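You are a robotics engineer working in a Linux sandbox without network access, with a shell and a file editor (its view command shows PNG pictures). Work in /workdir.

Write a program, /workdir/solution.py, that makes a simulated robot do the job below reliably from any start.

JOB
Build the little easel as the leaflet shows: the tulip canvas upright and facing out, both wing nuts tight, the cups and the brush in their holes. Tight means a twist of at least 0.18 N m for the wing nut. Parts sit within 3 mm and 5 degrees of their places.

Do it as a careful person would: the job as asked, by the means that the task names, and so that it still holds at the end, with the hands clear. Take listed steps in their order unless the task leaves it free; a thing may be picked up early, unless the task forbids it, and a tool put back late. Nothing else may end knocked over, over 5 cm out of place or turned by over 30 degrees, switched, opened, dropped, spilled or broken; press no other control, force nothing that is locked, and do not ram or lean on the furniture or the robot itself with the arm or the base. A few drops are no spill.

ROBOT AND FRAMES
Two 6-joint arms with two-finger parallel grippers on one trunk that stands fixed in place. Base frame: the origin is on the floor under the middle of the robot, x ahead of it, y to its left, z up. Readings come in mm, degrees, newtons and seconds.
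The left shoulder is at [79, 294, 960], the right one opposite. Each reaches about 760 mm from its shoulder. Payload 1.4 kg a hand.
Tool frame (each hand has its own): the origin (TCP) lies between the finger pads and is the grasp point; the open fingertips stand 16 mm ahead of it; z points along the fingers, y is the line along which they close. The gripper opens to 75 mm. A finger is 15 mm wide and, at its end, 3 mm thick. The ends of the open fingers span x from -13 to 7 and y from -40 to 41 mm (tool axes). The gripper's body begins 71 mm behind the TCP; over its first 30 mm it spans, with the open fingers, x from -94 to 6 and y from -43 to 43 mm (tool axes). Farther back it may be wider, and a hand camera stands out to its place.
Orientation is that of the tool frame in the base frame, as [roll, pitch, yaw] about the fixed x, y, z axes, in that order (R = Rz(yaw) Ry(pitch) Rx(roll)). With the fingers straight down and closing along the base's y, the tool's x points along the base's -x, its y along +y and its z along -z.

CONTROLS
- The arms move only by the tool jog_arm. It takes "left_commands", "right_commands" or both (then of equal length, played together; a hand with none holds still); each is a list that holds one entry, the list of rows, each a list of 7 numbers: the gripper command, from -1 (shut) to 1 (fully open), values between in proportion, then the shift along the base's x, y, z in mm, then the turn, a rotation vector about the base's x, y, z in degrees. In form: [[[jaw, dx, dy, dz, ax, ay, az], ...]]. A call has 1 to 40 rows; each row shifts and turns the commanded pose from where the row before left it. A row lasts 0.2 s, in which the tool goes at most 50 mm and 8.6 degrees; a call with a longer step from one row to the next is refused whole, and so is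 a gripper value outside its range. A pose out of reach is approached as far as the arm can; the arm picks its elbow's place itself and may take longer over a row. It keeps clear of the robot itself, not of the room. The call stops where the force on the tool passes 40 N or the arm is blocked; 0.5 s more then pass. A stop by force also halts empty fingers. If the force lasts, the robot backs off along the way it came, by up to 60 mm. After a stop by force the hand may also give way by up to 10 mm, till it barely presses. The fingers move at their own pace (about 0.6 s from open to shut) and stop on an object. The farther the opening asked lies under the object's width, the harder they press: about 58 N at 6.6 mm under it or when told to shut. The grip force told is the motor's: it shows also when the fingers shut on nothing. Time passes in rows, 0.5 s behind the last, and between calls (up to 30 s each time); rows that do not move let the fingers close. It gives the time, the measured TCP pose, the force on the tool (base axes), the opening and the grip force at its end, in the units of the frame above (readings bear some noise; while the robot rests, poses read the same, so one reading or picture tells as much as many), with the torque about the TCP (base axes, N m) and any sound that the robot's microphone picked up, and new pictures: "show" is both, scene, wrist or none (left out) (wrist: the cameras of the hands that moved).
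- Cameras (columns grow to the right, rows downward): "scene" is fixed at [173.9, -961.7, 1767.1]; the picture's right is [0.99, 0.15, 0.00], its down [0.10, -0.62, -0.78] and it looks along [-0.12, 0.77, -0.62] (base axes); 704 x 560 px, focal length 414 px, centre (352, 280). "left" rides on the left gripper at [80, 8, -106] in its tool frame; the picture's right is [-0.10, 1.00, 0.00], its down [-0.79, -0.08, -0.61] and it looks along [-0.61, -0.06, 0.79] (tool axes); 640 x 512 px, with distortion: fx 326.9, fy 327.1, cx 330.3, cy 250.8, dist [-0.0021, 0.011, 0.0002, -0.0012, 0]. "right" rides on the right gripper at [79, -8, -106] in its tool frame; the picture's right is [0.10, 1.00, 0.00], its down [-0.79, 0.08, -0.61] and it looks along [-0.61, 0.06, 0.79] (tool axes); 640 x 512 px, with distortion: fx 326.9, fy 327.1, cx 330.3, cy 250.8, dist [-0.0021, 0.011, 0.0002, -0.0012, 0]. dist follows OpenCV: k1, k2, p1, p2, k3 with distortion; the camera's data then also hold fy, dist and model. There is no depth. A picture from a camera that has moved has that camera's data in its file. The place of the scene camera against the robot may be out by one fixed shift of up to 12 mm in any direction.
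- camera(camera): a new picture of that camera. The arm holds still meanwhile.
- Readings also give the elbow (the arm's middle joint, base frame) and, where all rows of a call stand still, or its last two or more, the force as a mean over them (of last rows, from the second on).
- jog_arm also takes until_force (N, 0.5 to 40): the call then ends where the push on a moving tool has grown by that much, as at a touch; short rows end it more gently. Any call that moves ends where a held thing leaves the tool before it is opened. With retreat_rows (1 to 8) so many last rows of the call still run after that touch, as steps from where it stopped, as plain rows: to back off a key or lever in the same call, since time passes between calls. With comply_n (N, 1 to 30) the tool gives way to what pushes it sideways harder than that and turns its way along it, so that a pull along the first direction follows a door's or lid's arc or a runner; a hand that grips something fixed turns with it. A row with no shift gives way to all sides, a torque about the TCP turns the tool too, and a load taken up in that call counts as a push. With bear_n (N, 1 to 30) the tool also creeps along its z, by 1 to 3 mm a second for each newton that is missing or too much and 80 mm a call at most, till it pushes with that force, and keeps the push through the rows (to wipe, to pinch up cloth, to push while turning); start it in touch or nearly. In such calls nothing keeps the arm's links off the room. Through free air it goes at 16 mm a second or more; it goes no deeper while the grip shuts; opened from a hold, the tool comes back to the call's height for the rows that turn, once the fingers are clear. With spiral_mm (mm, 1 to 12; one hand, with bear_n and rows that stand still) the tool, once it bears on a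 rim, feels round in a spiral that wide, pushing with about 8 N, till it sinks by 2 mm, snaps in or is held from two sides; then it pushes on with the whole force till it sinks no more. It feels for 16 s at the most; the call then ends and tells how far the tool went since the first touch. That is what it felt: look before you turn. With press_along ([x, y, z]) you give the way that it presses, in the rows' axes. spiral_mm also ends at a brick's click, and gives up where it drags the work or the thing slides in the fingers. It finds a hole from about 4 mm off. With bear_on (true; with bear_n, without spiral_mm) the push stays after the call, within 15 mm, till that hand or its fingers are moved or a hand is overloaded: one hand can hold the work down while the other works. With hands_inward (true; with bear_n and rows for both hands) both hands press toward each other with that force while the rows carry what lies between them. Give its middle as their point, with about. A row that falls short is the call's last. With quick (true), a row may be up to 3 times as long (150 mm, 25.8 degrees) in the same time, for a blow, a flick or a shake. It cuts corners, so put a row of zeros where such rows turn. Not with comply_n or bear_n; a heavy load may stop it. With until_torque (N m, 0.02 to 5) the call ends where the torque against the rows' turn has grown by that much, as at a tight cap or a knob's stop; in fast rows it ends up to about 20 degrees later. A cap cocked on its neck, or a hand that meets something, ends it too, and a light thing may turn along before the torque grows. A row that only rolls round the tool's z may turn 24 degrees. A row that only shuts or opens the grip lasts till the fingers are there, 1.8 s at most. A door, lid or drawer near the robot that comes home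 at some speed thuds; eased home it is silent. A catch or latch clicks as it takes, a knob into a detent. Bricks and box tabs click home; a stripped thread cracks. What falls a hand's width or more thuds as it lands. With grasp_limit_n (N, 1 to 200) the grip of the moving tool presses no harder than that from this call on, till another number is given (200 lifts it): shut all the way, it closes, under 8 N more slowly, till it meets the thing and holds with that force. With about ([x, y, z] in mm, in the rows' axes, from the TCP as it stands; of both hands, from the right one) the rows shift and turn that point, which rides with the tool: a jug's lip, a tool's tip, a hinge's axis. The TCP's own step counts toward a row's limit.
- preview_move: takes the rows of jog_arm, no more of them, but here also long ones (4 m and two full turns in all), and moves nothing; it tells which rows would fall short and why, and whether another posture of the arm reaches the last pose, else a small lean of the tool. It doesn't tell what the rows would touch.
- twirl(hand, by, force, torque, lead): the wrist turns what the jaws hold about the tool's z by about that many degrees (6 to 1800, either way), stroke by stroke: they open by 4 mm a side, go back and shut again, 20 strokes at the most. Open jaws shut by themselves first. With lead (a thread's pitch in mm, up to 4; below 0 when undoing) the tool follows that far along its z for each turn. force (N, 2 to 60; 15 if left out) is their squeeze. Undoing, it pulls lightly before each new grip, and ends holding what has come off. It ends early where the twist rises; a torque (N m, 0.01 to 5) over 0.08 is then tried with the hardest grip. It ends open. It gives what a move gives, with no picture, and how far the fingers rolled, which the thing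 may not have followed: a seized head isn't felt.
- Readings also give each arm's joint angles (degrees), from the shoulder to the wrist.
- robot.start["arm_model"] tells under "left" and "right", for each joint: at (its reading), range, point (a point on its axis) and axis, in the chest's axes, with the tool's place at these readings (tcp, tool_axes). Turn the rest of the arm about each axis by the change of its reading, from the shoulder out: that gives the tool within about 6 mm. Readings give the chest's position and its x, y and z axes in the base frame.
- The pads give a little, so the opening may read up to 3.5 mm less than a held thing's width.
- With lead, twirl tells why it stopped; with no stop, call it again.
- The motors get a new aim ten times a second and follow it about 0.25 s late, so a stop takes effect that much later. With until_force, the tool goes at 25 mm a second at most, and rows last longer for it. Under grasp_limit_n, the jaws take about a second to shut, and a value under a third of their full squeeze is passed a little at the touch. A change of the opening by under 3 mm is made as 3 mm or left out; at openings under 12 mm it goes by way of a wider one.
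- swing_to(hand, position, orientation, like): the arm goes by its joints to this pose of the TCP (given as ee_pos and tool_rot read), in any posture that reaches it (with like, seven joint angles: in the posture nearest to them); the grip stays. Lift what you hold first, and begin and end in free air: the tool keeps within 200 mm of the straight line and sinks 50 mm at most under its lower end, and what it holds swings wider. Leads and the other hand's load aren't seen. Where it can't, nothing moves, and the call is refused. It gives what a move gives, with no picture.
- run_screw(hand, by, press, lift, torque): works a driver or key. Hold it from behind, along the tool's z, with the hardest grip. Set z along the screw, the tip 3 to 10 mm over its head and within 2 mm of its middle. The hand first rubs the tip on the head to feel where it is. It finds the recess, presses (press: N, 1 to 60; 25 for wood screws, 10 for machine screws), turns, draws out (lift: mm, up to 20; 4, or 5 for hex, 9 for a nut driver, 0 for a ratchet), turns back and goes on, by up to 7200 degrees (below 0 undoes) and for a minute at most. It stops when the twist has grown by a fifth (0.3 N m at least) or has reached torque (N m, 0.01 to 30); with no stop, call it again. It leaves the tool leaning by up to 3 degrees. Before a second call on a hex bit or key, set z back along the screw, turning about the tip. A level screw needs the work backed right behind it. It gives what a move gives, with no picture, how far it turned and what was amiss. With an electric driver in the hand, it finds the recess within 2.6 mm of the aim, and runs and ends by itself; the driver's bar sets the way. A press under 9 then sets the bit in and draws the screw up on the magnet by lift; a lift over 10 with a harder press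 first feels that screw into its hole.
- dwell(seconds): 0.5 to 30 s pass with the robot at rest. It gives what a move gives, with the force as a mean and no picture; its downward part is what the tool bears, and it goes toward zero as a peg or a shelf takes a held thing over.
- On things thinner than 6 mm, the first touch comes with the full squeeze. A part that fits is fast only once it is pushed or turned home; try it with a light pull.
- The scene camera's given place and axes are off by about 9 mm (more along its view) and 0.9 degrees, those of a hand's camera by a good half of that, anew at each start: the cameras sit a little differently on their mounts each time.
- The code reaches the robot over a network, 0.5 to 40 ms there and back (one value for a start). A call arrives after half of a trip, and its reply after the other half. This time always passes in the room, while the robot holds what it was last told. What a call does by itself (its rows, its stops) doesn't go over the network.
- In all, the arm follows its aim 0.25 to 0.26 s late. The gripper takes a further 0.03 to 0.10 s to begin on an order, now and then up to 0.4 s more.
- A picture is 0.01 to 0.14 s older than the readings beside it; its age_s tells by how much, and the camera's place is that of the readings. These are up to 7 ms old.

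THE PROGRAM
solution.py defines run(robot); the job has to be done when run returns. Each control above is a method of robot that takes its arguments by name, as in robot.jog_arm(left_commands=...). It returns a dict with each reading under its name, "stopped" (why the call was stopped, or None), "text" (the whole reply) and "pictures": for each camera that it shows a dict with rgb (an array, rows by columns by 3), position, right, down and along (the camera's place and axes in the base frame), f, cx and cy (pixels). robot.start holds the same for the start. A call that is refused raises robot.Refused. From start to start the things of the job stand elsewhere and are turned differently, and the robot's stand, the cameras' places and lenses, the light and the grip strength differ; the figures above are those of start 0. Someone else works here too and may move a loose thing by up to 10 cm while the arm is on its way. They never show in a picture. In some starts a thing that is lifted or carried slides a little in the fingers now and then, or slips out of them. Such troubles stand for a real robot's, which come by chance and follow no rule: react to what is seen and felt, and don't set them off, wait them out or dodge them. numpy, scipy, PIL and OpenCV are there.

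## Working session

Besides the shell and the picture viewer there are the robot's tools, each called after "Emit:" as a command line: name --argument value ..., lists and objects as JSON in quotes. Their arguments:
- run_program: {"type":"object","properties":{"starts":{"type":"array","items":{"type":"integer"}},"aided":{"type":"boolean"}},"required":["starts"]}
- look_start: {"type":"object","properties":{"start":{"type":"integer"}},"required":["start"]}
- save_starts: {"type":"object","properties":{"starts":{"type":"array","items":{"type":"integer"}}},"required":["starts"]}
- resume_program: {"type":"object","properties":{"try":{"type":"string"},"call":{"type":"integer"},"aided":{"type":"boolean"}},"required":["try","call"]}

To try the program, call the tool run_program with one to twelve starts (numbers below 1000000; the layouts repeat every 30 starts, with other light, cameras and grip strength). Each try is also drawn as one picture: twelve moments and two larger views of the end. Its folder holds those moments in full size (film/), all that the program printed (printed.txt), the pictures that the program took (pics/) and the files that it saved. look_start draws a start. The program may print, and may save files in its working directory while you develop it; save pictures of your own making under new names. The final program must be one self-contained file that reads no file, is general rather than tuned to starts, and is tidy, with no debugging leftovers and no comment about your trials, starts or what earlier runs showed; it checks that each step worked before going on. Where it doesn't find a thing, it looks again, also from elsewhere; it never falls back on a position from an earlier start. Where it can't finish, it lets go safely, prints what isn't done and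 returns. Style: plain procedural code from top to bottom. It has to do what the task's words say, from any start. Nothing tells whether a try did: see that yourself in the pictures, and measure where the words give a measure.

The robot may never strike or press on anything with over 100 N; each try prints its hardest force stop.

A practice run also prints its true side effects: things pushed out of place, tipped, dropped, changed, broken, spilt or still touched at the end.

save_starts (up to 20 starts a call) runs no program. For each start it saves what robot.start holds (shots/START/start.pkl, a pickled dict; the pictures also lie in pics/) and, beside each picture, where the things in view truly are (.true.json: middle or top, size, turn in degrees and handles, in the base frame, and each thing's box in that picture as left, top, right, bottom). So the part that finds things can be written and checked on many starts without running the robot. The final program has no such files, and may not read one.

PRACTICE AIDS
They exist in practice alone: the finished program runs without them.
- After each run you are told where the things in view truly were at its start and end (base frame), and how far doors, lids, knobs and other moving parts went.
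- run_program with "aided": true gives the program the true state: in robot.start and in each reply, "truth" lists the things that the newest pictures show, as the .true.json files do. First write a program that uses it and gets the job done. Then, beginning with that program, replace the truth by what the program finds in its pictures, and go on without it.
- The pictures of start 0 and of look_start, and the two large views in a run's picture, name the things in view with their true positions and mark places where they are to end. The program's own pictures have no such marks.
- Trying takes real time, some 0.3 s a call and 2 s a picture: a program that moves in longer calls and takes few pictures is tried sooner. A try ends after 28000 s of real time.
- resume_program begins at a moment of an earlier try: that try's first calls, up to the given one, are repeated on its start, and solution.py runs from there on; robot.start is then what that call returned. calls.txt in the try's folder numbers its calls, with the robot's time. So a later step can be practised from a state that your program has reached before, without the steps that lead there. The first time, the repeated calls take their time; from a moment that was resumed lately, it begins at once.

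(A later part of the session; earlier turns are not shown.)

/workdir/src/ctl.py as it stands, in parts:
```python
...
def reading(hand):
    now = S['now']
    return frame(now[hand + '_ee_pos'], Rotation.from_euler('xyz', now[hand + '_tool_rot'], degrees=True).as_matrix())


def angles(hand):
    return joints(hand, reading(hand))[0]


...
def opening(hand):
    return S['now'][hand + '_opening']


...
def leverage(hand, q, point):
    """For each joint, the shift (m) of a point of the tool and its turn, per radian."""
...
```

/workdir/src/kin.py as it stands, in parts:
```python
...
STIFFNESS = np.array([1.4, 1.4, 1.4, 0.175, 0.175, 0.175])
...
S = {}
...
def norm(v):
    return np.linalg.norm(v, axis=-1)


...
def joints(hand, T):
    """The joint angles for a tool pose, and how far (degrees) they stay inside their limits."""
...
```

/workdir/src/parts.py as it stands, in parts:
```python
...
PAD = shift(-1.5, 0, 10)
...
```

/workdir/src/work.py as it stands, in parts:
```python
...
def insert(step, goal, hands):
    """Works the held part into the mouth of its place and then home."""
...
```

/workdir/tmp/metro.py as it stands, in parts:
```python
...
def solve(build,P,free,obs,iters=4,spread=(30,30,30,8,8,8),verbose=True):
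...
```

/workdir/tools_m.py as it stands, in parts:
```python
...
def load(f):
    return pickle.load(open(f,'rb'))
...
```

```bash
cd /workdir && grep -n "tighten\|stroke" runs/042_start23/log.txt | cut -d: -f2- | awk '{printf "%s | ", $0; if (NR%5==0) print ""}' | sed 's/tighten/t/g; s/stroke/S/g' | cut -c1-220; ls runs/042_start23/pics | tail -8
```

```text
[461] S 59.08 0.3 12.5 | [466] S 90.6 0.04 29.0 | [471] S 89.95 0.25 12.5 | [477] S 90.75 0.02 29.0 | [482] S 90.61 0.28 12.5 | 
[488] S 90.61 0.46 29.4 | [493] S 90.89 0.25 12.5 | [498] S 90.43 0.51 29.4 | [503] S 90.72 0.38 12.5 | [509] S 90.62 0.53 29.4 | 
[514] S 90.35 0.39 12.5 | [520] S 90.59 0.51 29.4 | [525] S 90.5 0.43 12.5 | [530] S 90.94 0.43 29.4 | [535] S 90.56 0.39 12.5 | 
[541] S 90.52 0.28 29.0 | [546] S 90.66 0.34 12.5 | [551] S 90.9 0.49 29.4 | [557] S 90.53 0.68 12.5 | [562] S 90.68 0.28 29.4 | 
[568] S 90.73 0.45 12.5 | [573] S 90.21 0.5 29.0 | [578] S 91.16 0.26 12.5 | [583] S 90.52 0.68 29.0 | [591] t 36.92 0.66 0.05 | 
[592] t 33.92 1.02 0.09 | [593] t 30.92 0.95 0.1 | [594] t 27.92 1.24 0.16 | [595] t 24.92 1.22 0.17 | [596] t 21.92 0.92 0.13 | 
[597] t 18.92 0.97 0.13 | [598] t 15.92 1.04 0.13 | [599] t 12.92 0.89 0.09 | [600] t 9.92 0.4 0.1 | [601] t 6.92 0.73 0.1 | 
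[602] t 3.92 0.91 0.11 | [603] t 0.92 0.9 0.07 | [604] t -2.08 0.82 0.1 | [605] t -5.08 0.79 0.13 | [613] t 92.39 1.31 0.24 | 
[614] t 89.39 2.25 0.45 | [655] S 45.26 0.28 12.5 | [661] S 84.97 0.36 29.0 | [667] S 95.51 0.31 12.5 | [673] S 90.07 0.85 29.0 | 
[678] S 92.61 0.61 12.5 | [684] S 90.48 0.71 29.4 | [689] S 91.35 0.8 12.5 | [694] S 90.42 1.03 29.0 | [700] S 91.75 0.45 12.5 | 
[705] S 96.0 0.99 29.0 | [711] S 86.12 0.62 12.5 | [716] S 90.84 0.73 29.0 | [722] S 90.96 0.67 12.5 | [728] S 83.13 0.54 29.0 | 
[734] S 96.0 0.55 12.5 | [739] S 12.28 0.8 12.5 | [745] S 89.97 0.69 29.0 | [751] S 86.57 0.91 12.5 | [757] S 82.95 0.9 29.0 | 
[763] S 96.0 0.54 12.5 | [768] S 93.37 0.66 29.0 | [773] S 91.52 0.55 12.5 | [778] S 91.04 0.64 29.0 | [783] S 91.88 0.98 12.5 | 
[788] S 90.97 0.9 29.0 | [795] t 37.65 0.68 0.14 | [796] t 34.65 0.9 0.12 | [797] t 31.65 0.46 0.09 | [798] t 28.65 0.43 0.09 | 
[799] t 25.65 0.28 0.07 | [800] t 22.65 0.42 0.12 | [801] t 19.65 1.08 0.19 | [802] t 16.65 1.14 0.2 | [803] t 13.65 1.31 0.21 | 
[804] t 10.65 1.17 0.21 | [805] t 7.65 1.3 0.24 | [806] t 4.65 1.33 0.23 | [807] t 1.65 1.55 0.31 | [808] t -1.35 1.83 0.48 | 
[809] t -4.35 1.63 0.33 | [817] t 17.32 1.3 0.2 | [818] t 14.32 1.42 0.19 | [819] t 11.32 1.13 0.24 | [820] t 8.32 0.8 0.13 | 
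[821] t 5.32 0.62 0.08 | [822] t 2.32 0.19 0.03 | [823] t -0.68 0.72 0.02 | [824] t -3.68 0.97 0.19 | [825] t -6.68 1.4 0.29 | 
[833] t 64.69 0.51 0.16 | [834] t 61.69 0.74 0.22 | [835] t 58.69 0.63 0.17 | [836] t 55.69 0.75 0.26 | [837] t 52.69 0.9 0.25 | 
[838] t 49.69 1.09 0.23 | [839] t 46.69 1.11 0.27 | [840] t 43.69 1.34 0.3 | [841] t 40.69 1.2 0.25 | [842] t 37.69 1.52 0.31 | 
[843] t 34.69 1.6 0.31 | [844] t 31.69 1.84 0.41 | [845] t 28.69 1.83 0.35 | [846] t 25.69 1.85 0.31 | [847] t 22.69 1.83 0.32 | 
[848] t 19.69 1.56 0.29 | [849] t 16.69 1.34 0.21 | [850] t 13.69 1.46 0.21 | [851] t 10.69 -0.02 0.01 | [852] t 7.69 0.0 0.04 | 
[853] t 4.69 0.42 0.08 | [854] t 1.69 0.55 0.13 | [855] t -1.31 1.05 0.17 | [856] t -4.31 1.66 0.25 | [863] t 13.01 0.67 0.15 | 
[864] t 10.01 0.75 0.17 | [865] t 7.01 0.54 0.1 | [866] t 4.01 0.32 0.12 | [867] t 1.01 -0.19 0.0 | [868] t -1.99 -0.18 0.01 | 
[869] t -4.99 0.23 0.09 | [877] t 49.81 1.06 0.2 | [878] t 46.81 1.39 0.21 | [879] t 43.81 1.32 0.24 | [880] t 40.81 1.31 0.29 | 
[881] t 37.81 1.73 0.34 | [882] t 34.81 1.69 0.32 | [883] t 31.81 1.36 0.28 | [884] t 28.81 -0.39 0.02 | [885] t 25.81 0.03 0.05 | 
[886] t 22.81 0.65 0.18 | [887] t 19.81 1.18 0.29 | [888] t 16.81 1.53 0.29 | [889] t 13.81 1.85 0.37 | [890] t 10.81 2.18 0.33 | 
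979_right.json
979_right.png
980_left.json
980_left.png
995_right.json
995_right.png
996_left.json
996_left.png
```

```bash
cd /workdir && export OMP_NUM_THREADS=1; cat runs/042_start23/printed.txt | head; cat > tmp/nutyaw.py <<'E'
import sys,pickle,numpy as np
d='runs/'+sys.argv[1]; a,b=int(sys.argv[2]),int(sys.argv[3])
def it(p):
    with open(p,'rb') as f:
        while f.peek(1): yield pickle.load(f)
ev={}
for v in it(d+'/views.pk'):
    if a<=v['n']<=b and v['truth']: ev[v['n']]=v['truth']
for c in it(d+'/calls.pk'):
    if a<=c['n']<=b and c['now'].get('truth'): ev[c['n']]=c['now']['truth']
for n in sorted(ev):
    print(n,' | '.join('%s %s y%.1f t%.1f'%(t['name'][:9],np.round(t['centre'],2),t['yaw'],t['tilt']) for t in ev[n] if any(k in t['name'] for k in sys.argv[4].split(','))))
print(ev[n][0].keys())
E
python tmp/nutyaw.py 042_start23 575 630 "nut,base"; python tmp/nutyaw.py 042_start23 780 900 "nut,base"
```

```text
done 15
calls 1018 cpu 18
575 easel bas [390.  20. 753.] y-90.0 t0.0 | wing nut [425.  75. 948.] y17.0 t0.0
576 easel bas [390.  20. 753.] y-90.0 t0.0 | wing nut [425.  75. 948.] y17.0 t0.0
577 easel bas [390.  20. 753.] y-90.0 t0.0 | wing nut [425.  75. 948.] y17.0 t0.0
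578 easel bas [390.  20. 753.] y-90.0 t0.0 | wing nut [425.  74. 948.] y-74.0 t0.0
579 easel bas [390.  20. 753.] y-90.0 t0.0 | wing nut [425.  75. 948.] y-74.0 t0.0
580 easel bas [390.  20. 753.] y-90.0 t0.0 | wing nut [425.  75. 948.] y-74.0 t0.0
581 easel bas [390.  20. 753.] y-90.0 t0.0 | wing nut [425.  75. 948.] y-74.0 t0.0
582 easel bas [390.  20. 753.] y-90.0 t0.0 | wing nut [425.  75. 948.] y-74.0 t0.0
583 easel bas [390.  20. 753.] y-90.0 t0.0 | wing nut [425.  74. 948.] y-163.0 t0.0
584 easel bas [390.  20. 753.] y-90.0 t0.0 | wing nut [425.  75. 948.] y-163.0 t0.0
585 easel bas [390.  20. 753.] y-90.0 t0.0 | wing nut [425.  75. 948.] y-163.0 t0.0
586 easel bas [390.  20. 753.] y-90.0 t0.0 | wing nut [425.  75. 948.] y-163.0 t0.0
587 easel bas [390.  20. 753.] y-90.0 t0.0 | wing nut [425.  75. 948.] y-163.0 t0.0
588 easel bas [390.  20. 753.] y-90.0 t0.0 | wing nut [425.  75. 948.] y-163.0 t0.0
589 easel bas [390.  20. 753.] y-90.0 t0.0 | wing nut [426.  75. 948.] y147.0 t0.0
591 easel bas [390.  20. 753.] y-90.0 t0.0 | wing nut [426.  75. 948.] y144.0 t0.0
592 easel bas [390.  20. 753.] y-90.0 t0.0 | wing nut [425.  75. 948.] y142.0 t0.0
593 easel bas [390.  20. 753.] y-90.0 t0.0 | wing nut [426.  75. 948.] y139.0 t0.0
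594 easel bas [390.  20. 753.] y-90.0 t0.0 | wing nut [425.  76. 948.] y136.0 t0.0
595 easel bas [390.  20. 753.] y-90.0 t0.0 | wing nut [425.  76. 948.] y133.0 t0.0
596 easel bas [390.  20. 753.] y-90.0 t0.0 | wing nut [425.  75. 948.] y131.0 t0.0
597 easel bas [390.  20. 753.] y-90.0 t0.0 | wing nut [426.  76. 948.] y129.0 t0.0
598 easel bas [390.  20. 753.] y-90.0 t0.0 | wing nut [426.  76. 948.] y126.0 t0.0
599 easel bas [390.  20. 753.] y-90.0 t0.0 | wing nut [425.  76. 948.] y124.0 t0.0
600 easel bas [390.  20. 753.] y-90.0 t0.0 | wing nut [425.  76. 948.] y121.0 t0.0
601 easel bas [390.  20. 753.] y-90.0 t0.0 | wing nut [425.  76. 948.] y119.0 t0.0
602 easel bas [390.  20. 753.] y-90.0 t0.0 | wing nut [425.  76. 948.] y117.0 t0.0
603 easel bas [390.  20. 753.] y-90.0 t0.0 | wing nut [425.  76. 948.] y114.0 t0.0
604 easel bas [390.  20. 753.] y-90.0 t0.0 | wing nut [425.  76. 948.] y111.0 t0.0
605 easel bas [390.  20. 753.] y-90.0 t0.0 | wing nut [425.  76. 948.] y108.0 t0.0
606 easel bas [390.  20. 753.] y-90.0 t0.0 | wing nut [425.  75. 948.] y108.0 t0.0
607 easel bas [390.  20. 753.] y-90.0 t0.0 | wing nut [425.  75. 948.] y108.0 t0.0
608 easel bas [390.  20. 753.] y-90.0 t0.0 | wing nut [425.  75. 948.] y108.0 t0.0
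609 easel bas [390.  20. 753.] y-90.0 t0.0 | wing nut [425.  75. 948.] y108.0 t0.0
610 easel bas [390.  20. 753.] y-90.0 t0.0 | wing nut [425.  75. 948.] y109.0 t0.0
611 easel bas [390.  20. 753.] y-90.0 t0.0 | wing nut [426.  77. 948.] y109.0 t1.0
613 easel bas [390.  20. 753.] y-90.0 t0.0 | wing nut [426.  76. 948.] y107.0 t0.0
614 easel bas [390.  20. 753.] y-90.0 t0.0 | wing nut [426.  76. 948.] y106.0 t0.0
615 easel bas [390.  20. 753.] y-90.0 t0.0 | wing nut [426.  77. 948.] y107.0 t1.0
616 easel bas [390.  20. 753.] y-90.0 t0.0 | wing nut [426.  77. 948.] y107.0 t1.0
617 easel bas [390.  20. 753.] y-90.0 t0.0 | wing nut [425.  75. 948.] y109.0 t0.0
618 easel bas [390.  20. 753.] y-90.0 t0.0 | wing nut [425.  75. 948.] y109.0 t0.0
619 easel bas [390.  20. 753.] y-90.0 t0.0 | wing nut [425.  75. 948.] y109.0 t0.0
620 easel bas [390.  20. 753.] y-90.0 t0.0 | wing nut [425.  75. 948.] y109.0 t0.0
621 easel bas [390.  20. 753.] y-90.0 t0.0 | wing nut [425.  75. 948.] y109.0 t0.0 | wing nut [280.  19. 748.] y-83.0 t0.0
622 easel bas [390.  20. 753.] y-90.0 t0.0 | wing nut [425.  75. 948.] y109.0 t0.0 | wing nut [280.  19. 748.] y-83.0 t0.0
623 easel bas [390.  20. 753.] y-90.0 t0.0 | wing nut [425.  75. 948.] y109.0 t0.0 | wing nut [280.  19. 748.] y-83.0 t0.0
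624 easel bas [390.  20. 753.] y-90.0 t0.0 | wing nut [425.  75. 948.] y109.0 t0.0 | wing nut [280.  19. 748.] y-83.0 t0.0
625 easel bas [390.  20. 753.] y-90.0 t0.0 | wing nut [425.  75. 948.] y109.0 t0.0 | wing nut [280.  19. 748.] y-83.0 t0.0
626 easel bas [390.  20. 753.] y-90.0 t0.0 | wing nut [425.  75. 948.] y109.0 t0.0 | wing nut [280.  19. 748.] y-83.0 t0.0
627 easel bas [390.  20. 753.] y-90.0 t0.0 | wing nut [425.  75. 948.] y109.0 t0.0 | wing nut [280.  19. 748.] y-83.0 t0.0
628 easel bas [390.  20. 753.] y-90.0 t0.0 | wing nut [425.  75. 948.] y109.0 t0.0 | wing nut [280.  19. 748.] y-83.0 t0.0
629 easel bas [390.  20. 753.] y-90.0 t0.0 | wing nut [425.  75. 948.] y109.0 t0.0 | wing nut [281.  20. 748.] y-83.0 t0.0
630 easel bas [390.  20. 753.] y-90.0 t0.0 | wing nut [425.  75. 948.] y109.0 t0.0 | wing nut [279.  19. 788.] y-83.0 t0.0
dict_keys(['name', 'centre', 'size', 'yaw', 'tilt', 'foot_top_z'])
780 easel bas [390.  20. 753.] y-90.0 t0.0 | wing nut [423.  75. 948.] y111.0 t1.0 | wing nut [425. -35. 949.] y92.0 t0.0
781 easel bas [390.  20. 753.] y-90.0 t0.0 | wing nut [423.  75. 948.] y111.0 t1.0 | wing nut [425. -35. 949.] y92.0 t0.0
782 easel bas [390.  20. 753.] y-90.0 t0.0 | wing nut [424.  75. 948.] y111.0 t0.0 | wing nut [425. -35. 949.] y93.0 t0.0
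783 easel bas [390.  20. 753.] y-90.0 t0.0 | wing nut [424.  74. 949.] y111.0 t0.0 | wing nut [427. -35. 948.] y2.0 t1.0
784 easel bas [390.  20. 753.] y-90.0 t0.0 | wing nut [424.  75. 948.] y111.0 t0.0 | wing nut [425. -35. 948.] y2.0 t0.0
785 easel bas [390.  20. 753.] y-90.0 t0.0 | wing nut [424.  75. 948.] y111.0 t0.0 | wing nut [425. -35. 948.] y2.0 t0.0
786 easel bas [390.  20. 753.] y-90.0 t0.0 | wing nut [424.  75. 948.] y111.0 t0.0 | wing nut [425. -35. 948.] y2.0 t0.0
787 easel bas [390.  20. 753.] y-90.0 t0.0 | wing nut [424.  75. 948.] y111.0 t0.0 | wing nut [425. -35. 948.] y2.0 t0.0
788 easel bas [390.  20. 753.] y-90.0 t0.0 | wing nut [425.  73. 949.] y111.0 t0.0 | wing nut [426. -36. 948.] y-88.0 t1.0
789 easel bas [390.  20. 753.] y-90.0 t0.0 | wing nut [424.  75. 948.] y110.0 t0.0 | wing nut [425. -35. 948.] y-88.0 t0.0
790 easel bas [390.  20. 753.] y-90.0 t0.0 | wing nut [424.  75. 948.] y110.0 t0.0 | wing nut [425. -35. 948.] y-88.0 t0.0
791 easel bas [390.  20. 753.] y-90.0 t0.0 | wing nut [424.  75. 948.] y110.0 t0.0 | wing nut [425. -35. 948.] y-88.0 t0.0
792 easel bas [390.  20. 753.] y-90.0 t0.0 | wing nut [424.  75. 948.] y110.0 t0.0 | wing nut [425. -35. 948.] y-88.0 t0.0
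793 easel bas [390.  20. 753.] y-90.0 t0.0 | wing nut [426.  75. 948.] y110.0 t0.0 | wing nut [426. -35. 948.] y-136.0 t0.0
795 easel bas [390.  20. 753.] y-90.0 t0.0 | wing nut [425.  75. 948.] y110.0 t0.0 | wing nut [425. -35. 948.] y-137.0 t0.0
796 easel bas [390.  20. 753.] y-90.0 t0.0 | wing nut [425.  75. 948.] y110.0 t0.0 | wing nut [425. -35. 948.] y-138.0 t0.0
797 easel bas [390.  20. 753.] y-90.0 t0.0 | wing nut [425.  75. 948.] y110.0 t0.0 | wing nut [425. -35. 948.] y-138.0 t0.0
798 easel bas [390.  20. 753.] y-90.0 t0.0 | wing nut [425.  75. 948.] y110.0 t0.0 | wing nut [425. -35. 948.] y-138.0 t0.0
799 easel bas [390.  20. 753.] y-90.0 t0.0 | wing nut [425.  75. 948.] y110.0 t0.0 | wing nut [425. -35. 948.] y-138.0 t0.0
800 easel bas [390.  20. 753.] y-90.0 t0.0 | wing nut [425.  75. 948.] y110.0 t0.0 | wing nut [425. -35. 948.] y-138.0 t0.0
801 easel bas [390.  20. 753.] y-90.0 t0.0 | wing nut [425.  75. 948.] y110.0 t0.0 | wing nut [425. -35. 948.] y-140.0 t0.0
802 easel bas [390.  20. 753.] y-90.0 t0.0 | wing nut [425.  75. 948.] y110.0 t0.0 | wing nut [425. -35. 948.] y-142.0 t0.0
803 easel bas [390.  20. 753.] y-90.0 t0.0 | wing nut [425.  75. 948.] y110.0 t0.0 | wing nut [425. -35. 948.] y-145.0 t0.0
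804 easel bas [390.  20. 753.] y-90.0 t0.0 | wing nut [425.  75. 948.] y110.0 t0.0 | wing nut [425. -35. 948.] y-148.0 t0.0
805 easel bas [390.  20. 753.] y-90.0 t0.0 | wing nut [426.  75. 948.] y110.0 t0.0 | wing nut [425. -35. 948.] y-151.0 t0.0
806 easel bas [390.  20. 753.] y-90.0 t0.0 | wing nut [425.  75. 948.] y110.0 t0.0 | wing nut [425. -34. 948.] y-153.0 t0.0
807 easel bas [390.  20. 753.] y-90.0 t0.0 | wing nut [425.  75. 948.] y110.0 t0.0 | wing nut [424. -35. 948.] y-156.0 t0.0
808 easel bas [390.  20. 753.] y-90.0 t0.0 | wing nut [425.  75. 948.] y110.0 t0.0 | wing nut [425. -34. 948.] y-159.0 t0.0
809 easel bas [390.  20. 753.] y-90.0 t0.0 | wing nut [425.  75. 948.] y110.0 t0.0 | wing nut [425. -34. 948.] y-162.0 t0.0
810 easel bas [390.  20. 753.] y-90.0 t0.0 | wing nut [425.  75. 948.] y110.0 t0.0 | wing nut [425. -34. 948.] y-162.0 t0.0
811 easel bas [390.  20. 753.] y-90.0 t0.0 | wing nut [425.  75. 948.] y110.0 t0.0 | wing nut [425. -34. 948.] y-162.0 t0.0
812 easel bas [390.  20. 753.] y-90.0 t0.0 | wing nut [425.  75. 948.] y110.0 t0.0 | wing nut [425. -34. 948.] y-162.0 t0.0
813 easel bas [390.  20. 753.] y-90.0 t0.0 | wing nut [425.  75. 948.] y110.0 t0.0 | wing nut [425. -34. 948.] y-162.0 t0.0
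814 easel bas [390.  20. 753.] y-90.0 t0.0 | wing nut [425.  74. 948.] y110.0 t0.0 | wing nut [425. -36. 948.] y-162.0 t0.0
815 easel bas [390.  20. 753.] y-90.0 t0.0 | wing nut [425.  75. 948.] y110.0 t0.0 | wing nut [425. -35. 948.] y-162.0 t0.0
817 easel bas [390.  20. 753.] y-90.0 t0.0 | wing nut [425.  75. 948.] y110.0 t0.0 | wing nut [425. -35. 948.] y-162.0 t0.0
818 easel bas [390.  20. 753.] y-90.0 t0.0 | wing nut [425.  75. 948.] y110.0 t0.0 | wing nut [425. -35. 948.] y-162.0 t0.0
819 easel bas [390.  20. 753.] y-90.0 t0.0 | wing nut [425.  75. 948.] y110.0 t0.0 | wing nut [425. -35. 948.] y-162.0 t0.0
820 easel bas [390.  20. 753.] y-90.0 t0.0 | wing nut [425.  75. 948.] y110.0 t0.0 | wing nut [425. -35. 948.] y-162.0 t0.0
821 easel bas [390.  20. 753.] y-90.0 t0.0 | wing nut [425.  75. 948.] y110.0 t0.0 | wing nut [425. -35. 948.] y-162.0 t0.0
822 easel bas [390.  20. 753.] y-90.0 t0.0 | wing nut [425.  75. 948.] y110.0 t0.0 | wing nut [425. -35. 948.] y-162.0 t0.0
823 easel bas [390.  20. 753.] y-90.0 t0.0 | wing nut [425.  75. 948.] y110.0 t0.0 | wing nut [425. -35. 948.] y-162.0 t0.0
824 easel bas [390.  20. 753.] y-90.0 t0.0 | wing nut [425.  75. 948.] y110.0 t0.0 | wing nut [425. -35. 948.] y-162.0 t0.0
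825 easel bas [390.  20. 753.] y-90.0 t0.0 | wing nut [425.  75. 948.] y110.0 t0.0 | wing nut [425. -35. 948.] y-162.0 t0.0
826 easel bas [390.  20. 753.] y-90.0 t0.0 | wing nut [425.  75. 948.] y110.0 t0.0 | wing nut [425. -35. 948.] y-162.0 t0.0
827 easel bas [390.  20. 753.] y-90.0 t0.0 | wing nut [425.  75. 948.] y110.0 t0.0 | wing nut [425. -35. 948.] y-162.0 t0.0
828 easel bas [390.  20. 753.] y-90.0 t0.0 | wing nut [425.  75. 948.] y110.0 t0.0 | wing nut [425. -35. 948.] y-162.0 t0.0
829 easel bas [390.  20. 753.] y-90.0 t0.0 | wing nut [425.  75. 948.] y110.0 t0.0 | wing nut [425. -35. 948.] y-162.0 t0.0
830 easel bas [390.  20. 753.] y-90.0 t0.0 | wing nut [426.  75. 948.] y110.0 t0.0 | wing nut [425. -35. 948.] y-162.0 t0.0
831 easel bas [390.  19. 753.] y-90.0 t0.0 | wing nut [426.  74. 948.] y110.0 t0.0 | wing nut [426. -35. 948.] y-131.0 t0.0
833 easel bas [390.  19. 753.] y-90.0 t0.0 | wing nut [427.  74. 948.] y110.0 t0.0 | wing nut [427. -35. 948.] y-133.0 t0.0
834 easel bas [390.  19. 753.] y-90.0 t0.0 | wing nut [426.  74. 948.] y110.0 t0.0 | wing nut [426. -35. 948.] y-136.0 t0.0
835 easel bas [390.  19. 753.] y-90.0 t0.0 | wing nut [426.  74. 948.] y110.0 t0.0 | wing nut [426. -35. 948.] y-139.0 t0.0
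836 easel bas [390.  19. 753.] y-90.0 t0.0 | wing nut [426.  74. 948.] y110.0 t0.0 | wing nut [426. -35. 948.] y-142.0 t0.0
837 easel bas [390.  19. 753.] y-90.0 t0.0 | wing nut [426.  74. 948.] y110.0 t0.0 | wing nut [426. -35. 948.] y-145.0 t0.0
838 easel bas [390.  19. 753.] y-90.0 t0.0 | wing nut [426.  75. 948.] y110.0 t0.0 | wing nut [426. -35. 948.] y-147.0 t0.0
839 easel bas [390.  19. 753.] y-90.0 t0.0 | wing nut [426.  74. 948.] y110.0 t0.0 | wing nut [426. -35. 948.] y-150.0 t0.0
840 easel bas [390.  19. 753.] y-90.0 t0.0 | wing nut [426.  74. 948.] y110.0 t0.0 | wing nut [425. -35. 948.] y-153.0 t0.0
841 easel bas [390.  19. 753.] y-90.0 t0.0 | wing nut [426.  74. 948.] y110.0 t0.0 | wing nut [426. -35. 948.] y-156.0 t0.0
842 easel bas [390.  19. 753.] y-90.0 t0.0 | wing nut [426.  74. 948.] y110.0 t0.0 | wing nut [425. -35. 948.] y-157.0 t0.0
843 easel bas [390.  19. 753.] y-90.0 t0.0 | wing nut [426.  74. 948.] y110.0 t0.0 | wing nut [425. -35. 948.] y-159.0 t0.0
844 easel bas [390.  19. 753.] y-90.0 t0.0 | wing nut [426.  74. 948.] y110.0 t0.0 | wing nut [425. -35. 948.] y-161.0 t0.0
845 easel bas [390.  19. 753.] y-90.0 t0.0 | wing nut [426.  74. 948.] y110.0 t0.0 | wing nut [425. -35. 948.] y-163.0 t0.0
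846 easel bas [390.  19. 753.] y-90.0 t0.0 | wing nut [425.  74. 948.] y110.0 t0.0 | wing nut [425. -35. 948.] y-164.0 t0.0
847 easel bas [390.  19. 753.] y-90.0 t0.0 | wing nut [426.  74. 948.] y110.0 t0.0 | wing nut [425. -35. 948.] y-164.0 t0.0
848 easel bas [390.  19. 753.] y-90.0 t0.0 | wing nut [426.  74. 948.] y110.0 t0.0 | wing nut [425. -35. 948.] y-164.0 t0.0
849 easel bas [390.  19. 753.] y-90.0 t0.0 | wing nut [426.  74. 948.] y110.0 t0.0 | wing nut [426. -35. 948.] y-164.0 t0.0
850 easel bas [390.  19. 753.] y-90.0 t0.0 | wing nut [426.  74. 948.] y110.0 t0.0 | wing nut [426. -35. 948.] y-164.0 t0.0
851 easel bas [390.  19. 753.] y-90.0 t0.0 | wing nut [427.  74. 948.] y110.0 t1.0 | wing nut [427. -35. 948.] y-164.0 t1.0
852 easel bas [390.  19. 753.] y-90.0 t0.0 | wing nut [427.  74. 948.] y110.0 t1.0 | wing nut [427. -35. 948.] y-164.0 t1.0
853 easel bas [390.  19. 753.] y-90.0 t0.0 | wing nut [428.  74. 948.] y110.0 t1.0 | wing nut [428. -35. 948.] y-164.0 t1.0
854 easel bas [390.  19. 753.] y-90.0 t0.0 | wing nut [428.  74. 948.] y110.0 t1.0 | wing nut [428. -35. 948.] y-164.0 t1.0
855 easel bas [390.  19. 753.] y-90.0 t0.0 | wing nut [428.  74. 948.] y110.0 t1.0 | wing nut [428. -35. 948.] y-164.0 t1.0
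856 easel bas [390.  19. 753.] y-90.0 t0.0 | wing nut [428.  74. 948.] y110.0 t1.0 | wing nut [427. -35. 948.] y-164.0 t1.0
857 easel bas [390.  19. 753.] y-90.0 t0.0 | wing nut [425.  74. 948.] y110.0 t0.0 | wing nut [425. -35. 948.] y-164.0 t0.0
858 easel bas [390.  19. 753.] y-90.0 t0.0 | wing nut [425.  74. 948.] y110.0 t0.0 | wing nut [425. -35. 948.] y-164.0 t0.0
859 easel bas [390.  19. 753.] y-90.0 t0.0 | wing nut [425.  74. 948.] y110.0 t0.0 | wing nut [425. -35. 948.] y-164.0 t0.0
860 easel bas [390.  19. 753.] y-90.0 t0.0 | wing nut [425.  74. 948.] y110.0 t0.0 | wing nut [425. -35. 948.] y-164.0 t0.0
861 easel bas [390.  19. 753.] y-90.0 t0.0 | wing nut [425.  74. 948.] y110.0 t0.0 | wing nut [425. -35. 948.] y-164.0 t0.0
863 easel bas [390.  19. 753.] y-90.0 t0.0 | wing nut [424.  74. 948.] y110.0 t0.0 | wing nut [424. -35. 948.] y-164.0 t0.0
864 easel bas [390.  19. 753.] y-90.0 t0.0 | wing nut [424.  74. 948.] y110.0 t1.0 | wing nut [423. -35. 948.] y-164.0 t1.0
865 easel bas [390.  19. 753.] y-90.0 t0.0 | wing nut [424.  74. 948.] y110.0 t1.0 | wing nut [423. -35. 948.] y-164.0 t1.0
866 easel bas [390.  19. 753.] y-90.0 t0.0 | wing nut [423.  74. 948.] y110.0 t1.0 | wing nut [423. -35. 948.] y-164.0 t1.0
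867 easel bas [390.  19. 753.] y-90.0 t0.0 | wing nut [424.  74. 948.] y110.0 t1.0 | wing nut [424. -35. 948.] y-164.0 t1.0
868 easel bas [390.  19. 753.] y-90.0 t0.0 | wing nut [424.  74. 948.] y110.0 t0.0 | wing nut [424. -35. 948.] y-164.0 t0.0
869 easel bas [390.  19. 753.] y-90.0 t0.0 | wing nut [424.  74. 948.] y110.0 t0.0 | wing nut [424. -35. 948.] y-164.0 t0.0
870 easel bas [390.  19. 753.] y-90.0 t0.0 | wing nut [424.  74. 948.] y110.0 t0.0 | wing nut [424. -35. 948.] y-164.0 t0.0
871 easel bas [390.  19. 753.] y-90.0 t0.0 | wing nut [424.  74. 948.] y110.0 t0.0 | wing nut [424. -35. 948.] y-164.0 t0.0
872 easel bas [390.  19. 753.] y-90.0 t0.0 | wing nut [424.  74. 948.] y110.0 t0.0 | wing nut [424. -35. 948.] y-164.0 t0.0
873 easel bas [390.  19. 753.] y-90.0 t0.0 | wing nut [424.  74. 948.] y110.0 t0.0 | wing nut [424. -35. 948.] y-164.0 t0.0
874 easel bas [390.  19. 753.] y-90.0 t0.0 | wing nut [424.  74. 948.] y110.0 t0.0 | wing nut [424. -35. 948.] y-164.0 t0.0
875 easel bas [391.  19. 753.] y-90.0 t0.0 | wing nut [428.  75. 948.] y110.0 t1.0 | wing nut [428. -35. 949.] y-146.0 t1.0
877 easel bas [391.  19. 753.] y-90.0 t0.0 | wing nut [428.  75. 948.] y110.0 t1.0 | wing nut [428. -35. 948.] y-147.0 t1.0
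878 easel bas [391.  19. 753.] y-90.0 t0.0 | wing nut [428.  75. 948.] y110.0 t1.0 | wing nut [428. -35. 948.] y-150.0 t1.0
879 easel bas [391.  19. 753.] y-90.0 t0.0 | wing nut [427.  75. 948.] y110.0 t1.0 | wing nut [428. -35. 948.] y-152.0 t1.0
880 easel bas [391.  19. 753.] y-90.0 t0.0 | wing nut [428.  75. 948.] y110.0 t1.0 | wing nut [428. -35. 948.] y-153.0 t1.0
881 easel bas [391.  19. 753.] y-90.0 t0.0 | wing nut [427.  74. 948.] y110.0 t1.0 | wing nut [428. -35. 948.] y-153.0 t1.0
882 easel bas [391.  19. 753.] y-90.0 t0.0 | wing nut [428.  75. 948.] y110.0 t1.0 | wing nut [428. -35. 948.] y-154.0 t1.0
883 easel bas [391.  19. 753.] y-90.0 t0.0 | wing nut [428.  74. 948.] y110.0 t1.0 | wing nut [428. -35. 948.] y-154.0 t1.0
884 easel bas [391.  19. 753.] y-89.0 t0.0 | wing nut [433.  75. 949.] y111.0 t2.0 | wing nut [434. -34. 949.] y-153.0 t2.0
885 easel bas [391.  19. 753.] y-89.0 t0.0 | wing nut [432.  76. 949.] y111.0 t2.0 | wing nut [433. -34. 950.] y-153.0 t2.0
886 easel bas [391.  19. 753.] y-89.0 t0.0 | wing nut [431.  76. 948.] y111.0 t2.0 | wing nut [432. -33. 950.] y-153.0 t2.0
887 easel bas [391.  19. 753.] y-89.0 t0.0 | wing nut [430.  77. 948.] y111.0 t1.0 | wing nut [431. -33. 950.] y-154.0 t1.0
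888 easel bas [392.  19. 753.] y-89.0 t0.0 | wing nut [430.  77. 948.] y111.0 t2.0 | wing nut [431. -32. 950.] y-155.0 t2.0
889 easel bas [392.  19. 753.] y-89.0 t0.0 | wing nut [430.  78. 948.] y111.0 t2.0 | wing nut [431. -32. 950.] y-156.0 t2.0
890 easel bas [392.  19. 753.] y-89.0 t0.0 | wing nut [430.  78. 948.] y111.0 t2.0 | wing nut [430. -32. 951.] y-156.0 t2.0
891 easel bas [392.  19. 753.] y-89.0 t0.0 | wing nut [429.  78. 948.] y111.0 t2.0 | wing nut [430. -31. 951.] y-156.0 t2.0
892 easel bas [392.  19. 753.] y-89.0 t0.0 | wing nut [429.  78. 948.] y111.0 t2.0 | wing nut [429. -31. 951.] y-157.0 t2.0
893 easel bas [392.  19. 753.] y-89.0 t0.0 | wing nut [424.  77. 948.] y111.0 t1.0 | wing nut [425. -33. 950.] y-156.0 t1.0
894 easel bas [392.  19. 753.] y-89.0 t0.0 | wing nut [424.  76. 948.] y111.0 t1.0 | wing nut [425. -34. 949.] y-156.0 t1.0
895 easel bas [392.  19. 753.] y-89.0 t0.0 | wing nut [424.  76. 948.] y111.0 t1.0 | wing nut [425. -34. 949.] y-156.0 t1.0
896 easel bas [392.  19. 753.] y-89.0 t0.0 | wing nut [424.  76. 948.] y111.0 t1.0 | wing nut [425. -34. 949.] y-156.0 t1.0
897 easel bas [392.  19. 753.] y-89.0 t0.0 | wing nut [424.  76. 948.] y111.0 t1.0 | wing nut [425. -34. 949.] y-156.0 t1.0
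898 easel bas [392.  19. 753.] y-89.0 t0.0 | wing nut [424.  76. 948.] y111.0 t1.0 | wing nut [425. -34. 949.] y-156.0 t1.0
899 easel bas [392.  19. 753.] y-89.0 t0.0 | wing nut [424.  76. 948.] y111.0 t1.0 | wing nut [425. -34. 949.] y-156.0 t1.0
900 easel bas [392.  19. 753.] y-89.0 t0.0 | wing nut [424.  76. 948.] y111.0 t1.0 | wing nut [425. -34. 949.] y-156.0 t1.0
dict_keys(['name', 'centre', 'size', 'yaw', 'tilt', 'foot_top_z'])
```

```bash
cd /workdir && export OMP_NUM_THREADS=1; cat > tmp/tq.py <<'E'
import sys,pickle,numpy as np
sys.path.insert(0,'.')
src=''.join(open('src/%s.py'%f).read() for f in ('kin','vis','models','parts','devlog','ctl'))
exec(src)
d='runs/'+sys.argv[1]; a,b=int(sys.argv[2]),int(sys.argv[3])
def it(p):
    with open(p,'rb') as f:
        while f.peek(1): yield pickle.load(f)
for c in it(d+'/calls.pk'):
    if a<=c['n']<=b and c['jaw']<-0.9 and not c['now']['stopped']:
        h=c['hand']; S['now']=c['now']; q=angles(h); dq=joints(h,c['aims'][-1])[0]-q
        J=leverage(h,q,PAD[:3,3]); tau=dq*STIFFNESS
        w=np.linalg.solve(J,tau)
        sig=np.array([.35,.35,.35,.05,.05,.05]); pr=np.array([5,5,5,.08,.08,2])
        A=np.vstack([J/sig[:,None],np.diag(1/pr)]); w2=np.linalg.lstsq(A,np.r_[tau/sig,np.zeros(6)],rcond=None)[0]
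        nut=[t for t in c['now'].get('truth',[]) if 'nut' in t['name']]
        nut=min(nut,key=lambda t:norm(np.array(t['centre'])-reading(h)[:3,3])) if nut else {'yaw':0}
        print(c['n'],c['rows'],'op',opening(h),'nut',nut['yaw'],'dq',dq.round(1),'ls',w2[[0,1,2,5]].round(2),'rd',c['now'][h+'_ft_torque'][2])
E
python tmp/tq.py 042_start23 570 616; python tmp/tq.py 042_start23 783 852
```

```text
572 2 op 29.0 nut 107.0 dq [ 0.   0.1  0.  -0.2  0.3 -0.2] ls [ 0.39  0.15 -0.19 -0.03] rd 0.01
573 12 op 29.0 nut 17.0 dq [-0.2  0.3 -0.5  0.7 -0.1 -0.5] ls [-0.12  0.61  0.16 -0.14] rd 0.1
577 2 op 12.5 nut 17.0 dq [ 0.1 -0.1  0.2 -0.4  0.4  0.1] ls [ 0.34 -0.01 -0.13  0.02] rd 0.0
578 12 op 12.5 nut -74.0 dq [-0.1  0.2 -0.3  0.4 -0.1 -0.2] ls [-0.12  0.31  0.13 -0.06] rd 0.04
582 2 op 29.0 nut -74.0 dq [ 0.1  0.1  0.1 -0.3  0.5 -0.1] ls [ 0.38  0.12 -0.21 -0.01] rd 0.01
583 12 op 29.0 nut -163.0 dq [-0.1  0.2 -0.1  0.2 -0.2 -0.7] ls [ 0.04  0.32 -0.05 -0.16] rd 0.08
588 2 op 12.5 nut -163.0 dq [ 0.   0.2 -0.3 -0.   0.2 -0.2] ls [ 0.18  0.11  0.11 -0.04] rd 0.02
591 3 op 12.5 nut 144.0 dq [-0.1 -0.1 -0.  -0.  -0.2 -0.5] ls [ 0.03  0.23  0.22 -0.1 ] rd 0.05
592 3 op 12.5 nut 142.0 dq [-0.2  0.1 -0.3  0.2 -0.5 -0.8] ls [ 0.    0.38  0.24 -0.18] rd 0.09
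593 3 op 12.5 nut 139.0 dq [-0.1  0.  -0.1  0.  -0.4 -0.7] ls [ 0.09  0.26  0.13 -0.16] rd 0.1
594 3 op 12.5 nut 136.0 dq [-0.1  0.3 -0.4  0.3 -0.5 -1.1] ls [ 0.07  0.5   0.21 -0.24] rd 0.16
595 3 op 12.5 nut 133.0 dq [-0.1  0.1 -0.2  0.1 -0.5 -1. ] ls [ 0.13  0.38  0.15 -0.23] rd 0.17
596 3 op 12.5 nut 131.0 dq [ 0.1  0.1 -0.3  0.3 -0.1 -0.8] ls [-0.02  0.43  0.21 -0.15] rd 0.13
597 3 op 12.5 nut 129.0 dq [ 0.1  0.3 -0.6  0.7  0.1 -0.8] ls [-0.13  0.62  0.27 -0.17] rd 0.13
598 3 op 12.5 nut 126.0 dq [ 0.  -0.1  0.1 -0.1 -0.1 -0.9] ls [ 0.19  0.26 -0.01 -0.17] rd 0.13
599 3 op 12.5 nut 124.0 dq [-0.1  0.2 -0.3  0.2 -0.3 -0.8] ls [ 0.03  0.44  0.2  -0.18] rd 0.09
600 3 op 12.5 nut 121.0 dq [ 0.   0.1 -0.2  0.1  0.1 -0.3] ls [ 0.09  0.19 -0.01 -0.06] rd 0.1
601 3 op 12.5 nut 119.0 dq [-0.   0.  -0.1  0.1  0.  -0.7] ls [ 0.1   0.4   0.06 -0.15] rd 0.1
602 3 op 12.5 nut 117.0 dq [-0.1  0.3 -0.4  0.3 -0.3 -0.9] ls [ 0.07  0.51  0.15 -0.22] rd 0.11
603 3 op 12.5 nut 114.0 dq [-0.1  0.3 -0.5  0.5 -0.3 -0.9] ls [-0.02  0.56  0.2  -0.23] rd 0.07
604 3 op 12.5 nut 111.0 dq [-0.1  0.2 -0.2  0.2 -0.3 -0.8] ls [ 0.02  0.37  0.13 -0.2 ] rd 0.1
605 3 op 12.5 nut 108.0 dq [-0.1  0.3 -0.4  0.4 -0.2 -0.8] ls [ 0.01  0.42  0.1  -0.21] rd 0.13
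610 2 op 29.0 nut 109.0 dq [ 0.2  0.1 -0.1  0.1  0.2  0.1] ls [-0.04 -0.06 -0.03  0.02] rd 0.01
613 3 op 29.0 nut 107.0 dq [ 0.2 -0.1  0.2 -0.3 -0.5 -1. ] ls [ 0.09 -0.1  -0.1  -0.22] rd 0.24
614 3 op 29.0 nut 106.0 dq [ 0.2 -0.3  0.5 -0.8 -0.8 -2. ] ls [ 0.52  0.02 -0.22 -0.45] rd 0.45
615 2 op 29.0 nut 107.0 dq [ 0.3  0.3 -0.5  0.2  0.1 -0.3] ls [-0.1  -0.08  0.16 -0.04] rd 0.19
616 2 op 29.0 nut 107.0 dq [ 0.2  0.1 -0.  -0.2  0.4 -0.2] ls [ 0.22  0.01 -0.06 -0.03] rd 0.19
783 13 op 12.5 nut 2.0 dq [-0.   0.4 -0.9  0.9  0.8  1.3] ls [-0.9  -0.02  0.54 -0.33] rd 0.08
787 2 op 29.0 nut 2.0 dq [-0.3  0.1 -0.5  0.4 -0.2  0.1] ls [-0.21 -0.57  0.72  0.02] rd -0.02
788 13 op 29.0 nut -88.0 dq [ 0.   0.5 -1.1  0.8  0.6  1.3] ls [-0.91  0.17  0.52 -0.33] rd 0.03
792 2 op 12.5 nut -88.0 dq [-0.2 -0.  -0.4  0.3 -0.1  0. ] ls [-0.15 -0.49  0.63  0.02] rd 0.01
795 3 op 12.5 nut -137.0 dq [-0.  -0.  -0.3 -0.1  0.7  0.8] ls [-0.15  0.12  0.36 -0.21] rd 0.14
796 3 op 12.5 nut -138.0 dq [ 0.1  0.1 -0.4 -0.1  1.1  1. ] ls [-0.13  0.14  0.27 -0.26] rd 0.12
797 3 op 12.5 nut -138.0 dq [ 0.   0.1 -0.4 -0.   0.8  0.5] ls [ 0.   -0.06  0.28 -0.16] rd 0.09
798 3 op 12.2 nut -138.0 dq [-0.1  0.2 -0.6  0.2  0.7  0.4] ls [-0.05 -0.21  0.34 -0.12] rd 0.09
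799 3 op 12.2 nut -138.0 dq [-0.   0.1 -0.3 -0.3  0.8  0.3] ls [ 0.3  -0.08  0.21 -0.1 ] rd 0.07
800 3 op 11.9 nut -138.0 dq [-0.1  0.2 -0.6  0.   0.8  0.3] ls [ 0.28 -0.17  0.16 -0.11] rd 0.12
801 3 op 11.9 nut -140.0 dq [ 0.1  0.3 -0.6  0.2  1.4  1. ] ls [-0.08  0.06  0.23 -0.3 ] rd 0.19
802 3 op 11.9 nut -142.0 dq [ 0.1  0.3 -0.6  0.1  1.4  1.1] ls [-0.11  0.03  0.3  -0.31] rd 0.2
803 3 op 11.9 nut -145.0 dq [ 0.1  0.2 -0.5  0.1  1.6  1.2] ls [-0.17  0.03  0.33 -0.35] rd 0.21
804 3 op 11.9 nut -148.0 dq [ 0.1  0.2 -0.4 -0.1  1.5  1.1] ls [ 0.02  0.05  0.26 -0.32] rd 0.21
805 3 op 11.9 nut -151.0 dq [ 0.1  0.1 -0.3 -0.1  1.6  1.3] ls [-0.08  0.11  0.27 -0.36] rd 0.24
806 3 op 11.9 nut -153.0 dq [ 0.3  0.1 -0.2 -0.1  1.7  1.4] ls [-0.22  0.2   0.38 -0.4 ] rd 0.23
807 3 op 11.9 nut -156.0 dq [-0.   0.4 -0.7  0.2  1.5  1.5] ls [-0.11  0.05  0.21 -0.39] rd 0.31
808 3 op 11.9 nut -159.0 dq [-0.   0.3 -0.5  0.2  1.8  1.7] ls [-0.15  0.01  0.26 -0.46] rd 0.48
809 3 op 11.9 nut -162.0 dq [ 0.   0.3 -0.5  0.3  1.7  1.6] ls [-0.18 -0.    0.26 -0.44] rd 0.33
814 2 op 12.5 nut -162.0 dq [ 0.2  0.1 -0.1  0.2  0.6  0.1] ls [-0.03  0.01 -0.08 -0.08] rd 0.02
817 3 op 12.5 nut -162.0 dq [ 0.1  0.3 -0.2  0.4  0.9  1.3] ls [-0.24  0.44 -0.49 -0.33] rd 0.2
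818 3 op 12.5 nut -162.0 dq [ 0.2  0.4 -0.2  0.4  1.1  1.4] ls [-0.23  0.49 -0.53 -0.37] rd 0.19
819 3 op 12.5 nut -162.0 dq [ 0.1  0.5 -0.5  0.7  0.9  1.1] ls [-0.38  0.24 -0.35 -0.3 ] rd 0.24
820 3 op 12.5 nut -162.0 dq [ 0.1  0.5 -0.5  0.7  0.6  0.9] ls [-0.28  0.21 -0.43 -0.24] rd 0.13
821 3 op 12.5 nut -162.0 dq [-0.   0.5 -0.5  0.7  0.3  0.7] ls [-0.31  0.1  -0.37 -0.18] rd 0.08
822 3 op 12.2 nut -162.0 dq [ 0.1  0.3 -0.1  0.3  0.5  0.3] ls [ 0.01  0.05 -0.38 -0.1 ] rd 0.03
823 3 op 12.2 nut -162.0 dq [ 0.2  0.5 -0.3  0.6  0.8  0.9] ls [-0.34  0.19 -0.34 -0.26] rd 0.02
824 3 op 11.9 nut -162.0 dq [ 0.2  0.6 -0.6  0.9  0.7  1.1] ls [-0.51  0.19 -0.36 -0.31] rd 0.19
825 3 op 11.9 nut -162.0 dq [ 0.1  0.5 -0.3  0.6  0.7  1.6] ls [-0.45  0.35 -0.51 -0.39] rd 0.29
830 2 op 27.7 nut -162.0 dq [ 0.2 -0.3 -0.  -0.1  0.3  0.3] ls [-0.23 -0.03  0.59 -0.1 ] rd -0.04
833 3 op 11.9 nut -133.0 dq [ 0.4  0.   0.  -1.5 -0.3  1.6] ls [ 0.15  2.24 -0.37 -0.34] rd 0.16
834 3 op 11.9 nut -136.0 dq [ 0.2  0.1 -0.  -1.6 -0.4  1.7] ls [ 0.36  2.38 -0.52 -0.34] rd 0.22
835 3 op 11.9 nut -139.0 dq [ 0.3  0.2 -0.2 -1.4 -0.2  1.6] ls [ 0.29  2.2  -0.46 -0.32] rd 0.17
836 3 op 11.9 nut -142.0 dq [ 0.3  0.1  0.1 -1.7 -0.1  1.6] ls [ 0.44  2.28 -0.54 -0.34] rd 0.26
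837 3 op 11.9 nut -145.0 dq [ 0.2 -0.   0.3 -1.9 -0.1  1.7] ls [ 0.58  2.29 -0.61 -0.35] rd 0.25
838 3 op 11.9 nut -147.0 dq [ 0.2 -0.   0.3 -2.1 -0.   1.9] ls [ 0.65  2.45 -0.72 -0.39] rd 0.23
839 3 op 11.9 nut -150.0 dq [ 0.2  0.   0.2 -1.9  0.1  1.8] ls [ 0.57  2.26 -0.58 -0.38] rd 0.27
840 3 op 11.9 nut -153.0 dq [ 0.2  0.3 -0.2 -1.6  0.2  2.1] ls [ 0.52  2.31 -0.68 -0.42] rd 0.3
841 3 op 11.9 nut -156.0 dq [ 0.1  0.3 -0.2 -1.6  0.   1.9] ls [ 0.58  2.14 -0.65 -0.37] rd 0.25
842 3 op 11.9 nut -157.0 dq [ 0.2  0.3 -0.3 -1.4  0.4  2.1] ls [ 0.41  2.08 -0.56 -0.44] rd 0.31
843 3 op 11.9 nut -159.0 dq [ 0.3  0.3 -0.3 -1.5  0.6  2.2] ls [ 0.47  2.07 -0.59 -0.46] rd 0.31
844 3 op 12.2 nut -161.0 dq [ 0.2  0.2 -0.  -1.8  0.6  2.4] ls [ 0.59  2.23 -0.67 -0.5 ] rd 0.41
845 3 op 12.2 nut -163.0 dq [ 0.3  0.2 -0.1 -1.6  0.8  2.3] ls [ 0.55  2.09 -0.64 -0.5 ] rd 0.35
846 3 op 12.2 nut -164.0 dq [ 0.   0.3 -0.3 -1.5  0.4  2.3] ls [ 0.51  1.96 -0.6  -0.46] rd 0.31
847 3 op 12.2 nut -164.0 dq [ 0.2  0.6 -0.7 -1.   0.7  2.2] ls [ 0.34  1.73 -0.51 -0.48] rd 0.32
848 3 op 12.5 nut -164.0 dq [ 0.1  0.7 -1.  -0.9  0.5  1.9] ls [ 0.49  1.58 -0.57 -0.41] rd 0.29
849 3 op 12.5 nut -164.0 dq [ 0.1  0.5 -0.7 -1.1  0.6  1.7] ls [ 0.64  1.43 -0.47 -0.36] rd 0.21
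850 3 op 12.5 nut -164.0 dq [ 0.2  0.4 -0.5 -1.4  0.9  1.7] ls [ 0.88  1.42 -0.59 -0.37] rd 0.21
851 3 op 11.6 nut -164.0 dq [ 0.2  0.5 -0.6 -1.2  0.6  0. ] ls [ 1.25  0.67 -0.42 -0.04] rd 0.01
852 3 op 11.6 nut -164.0 dq [-0.   0.6 -0.9 -0.7  0.3 -0. ] ls [ 1.03  0.4  -0.28 -0.01] rd 0.04
```

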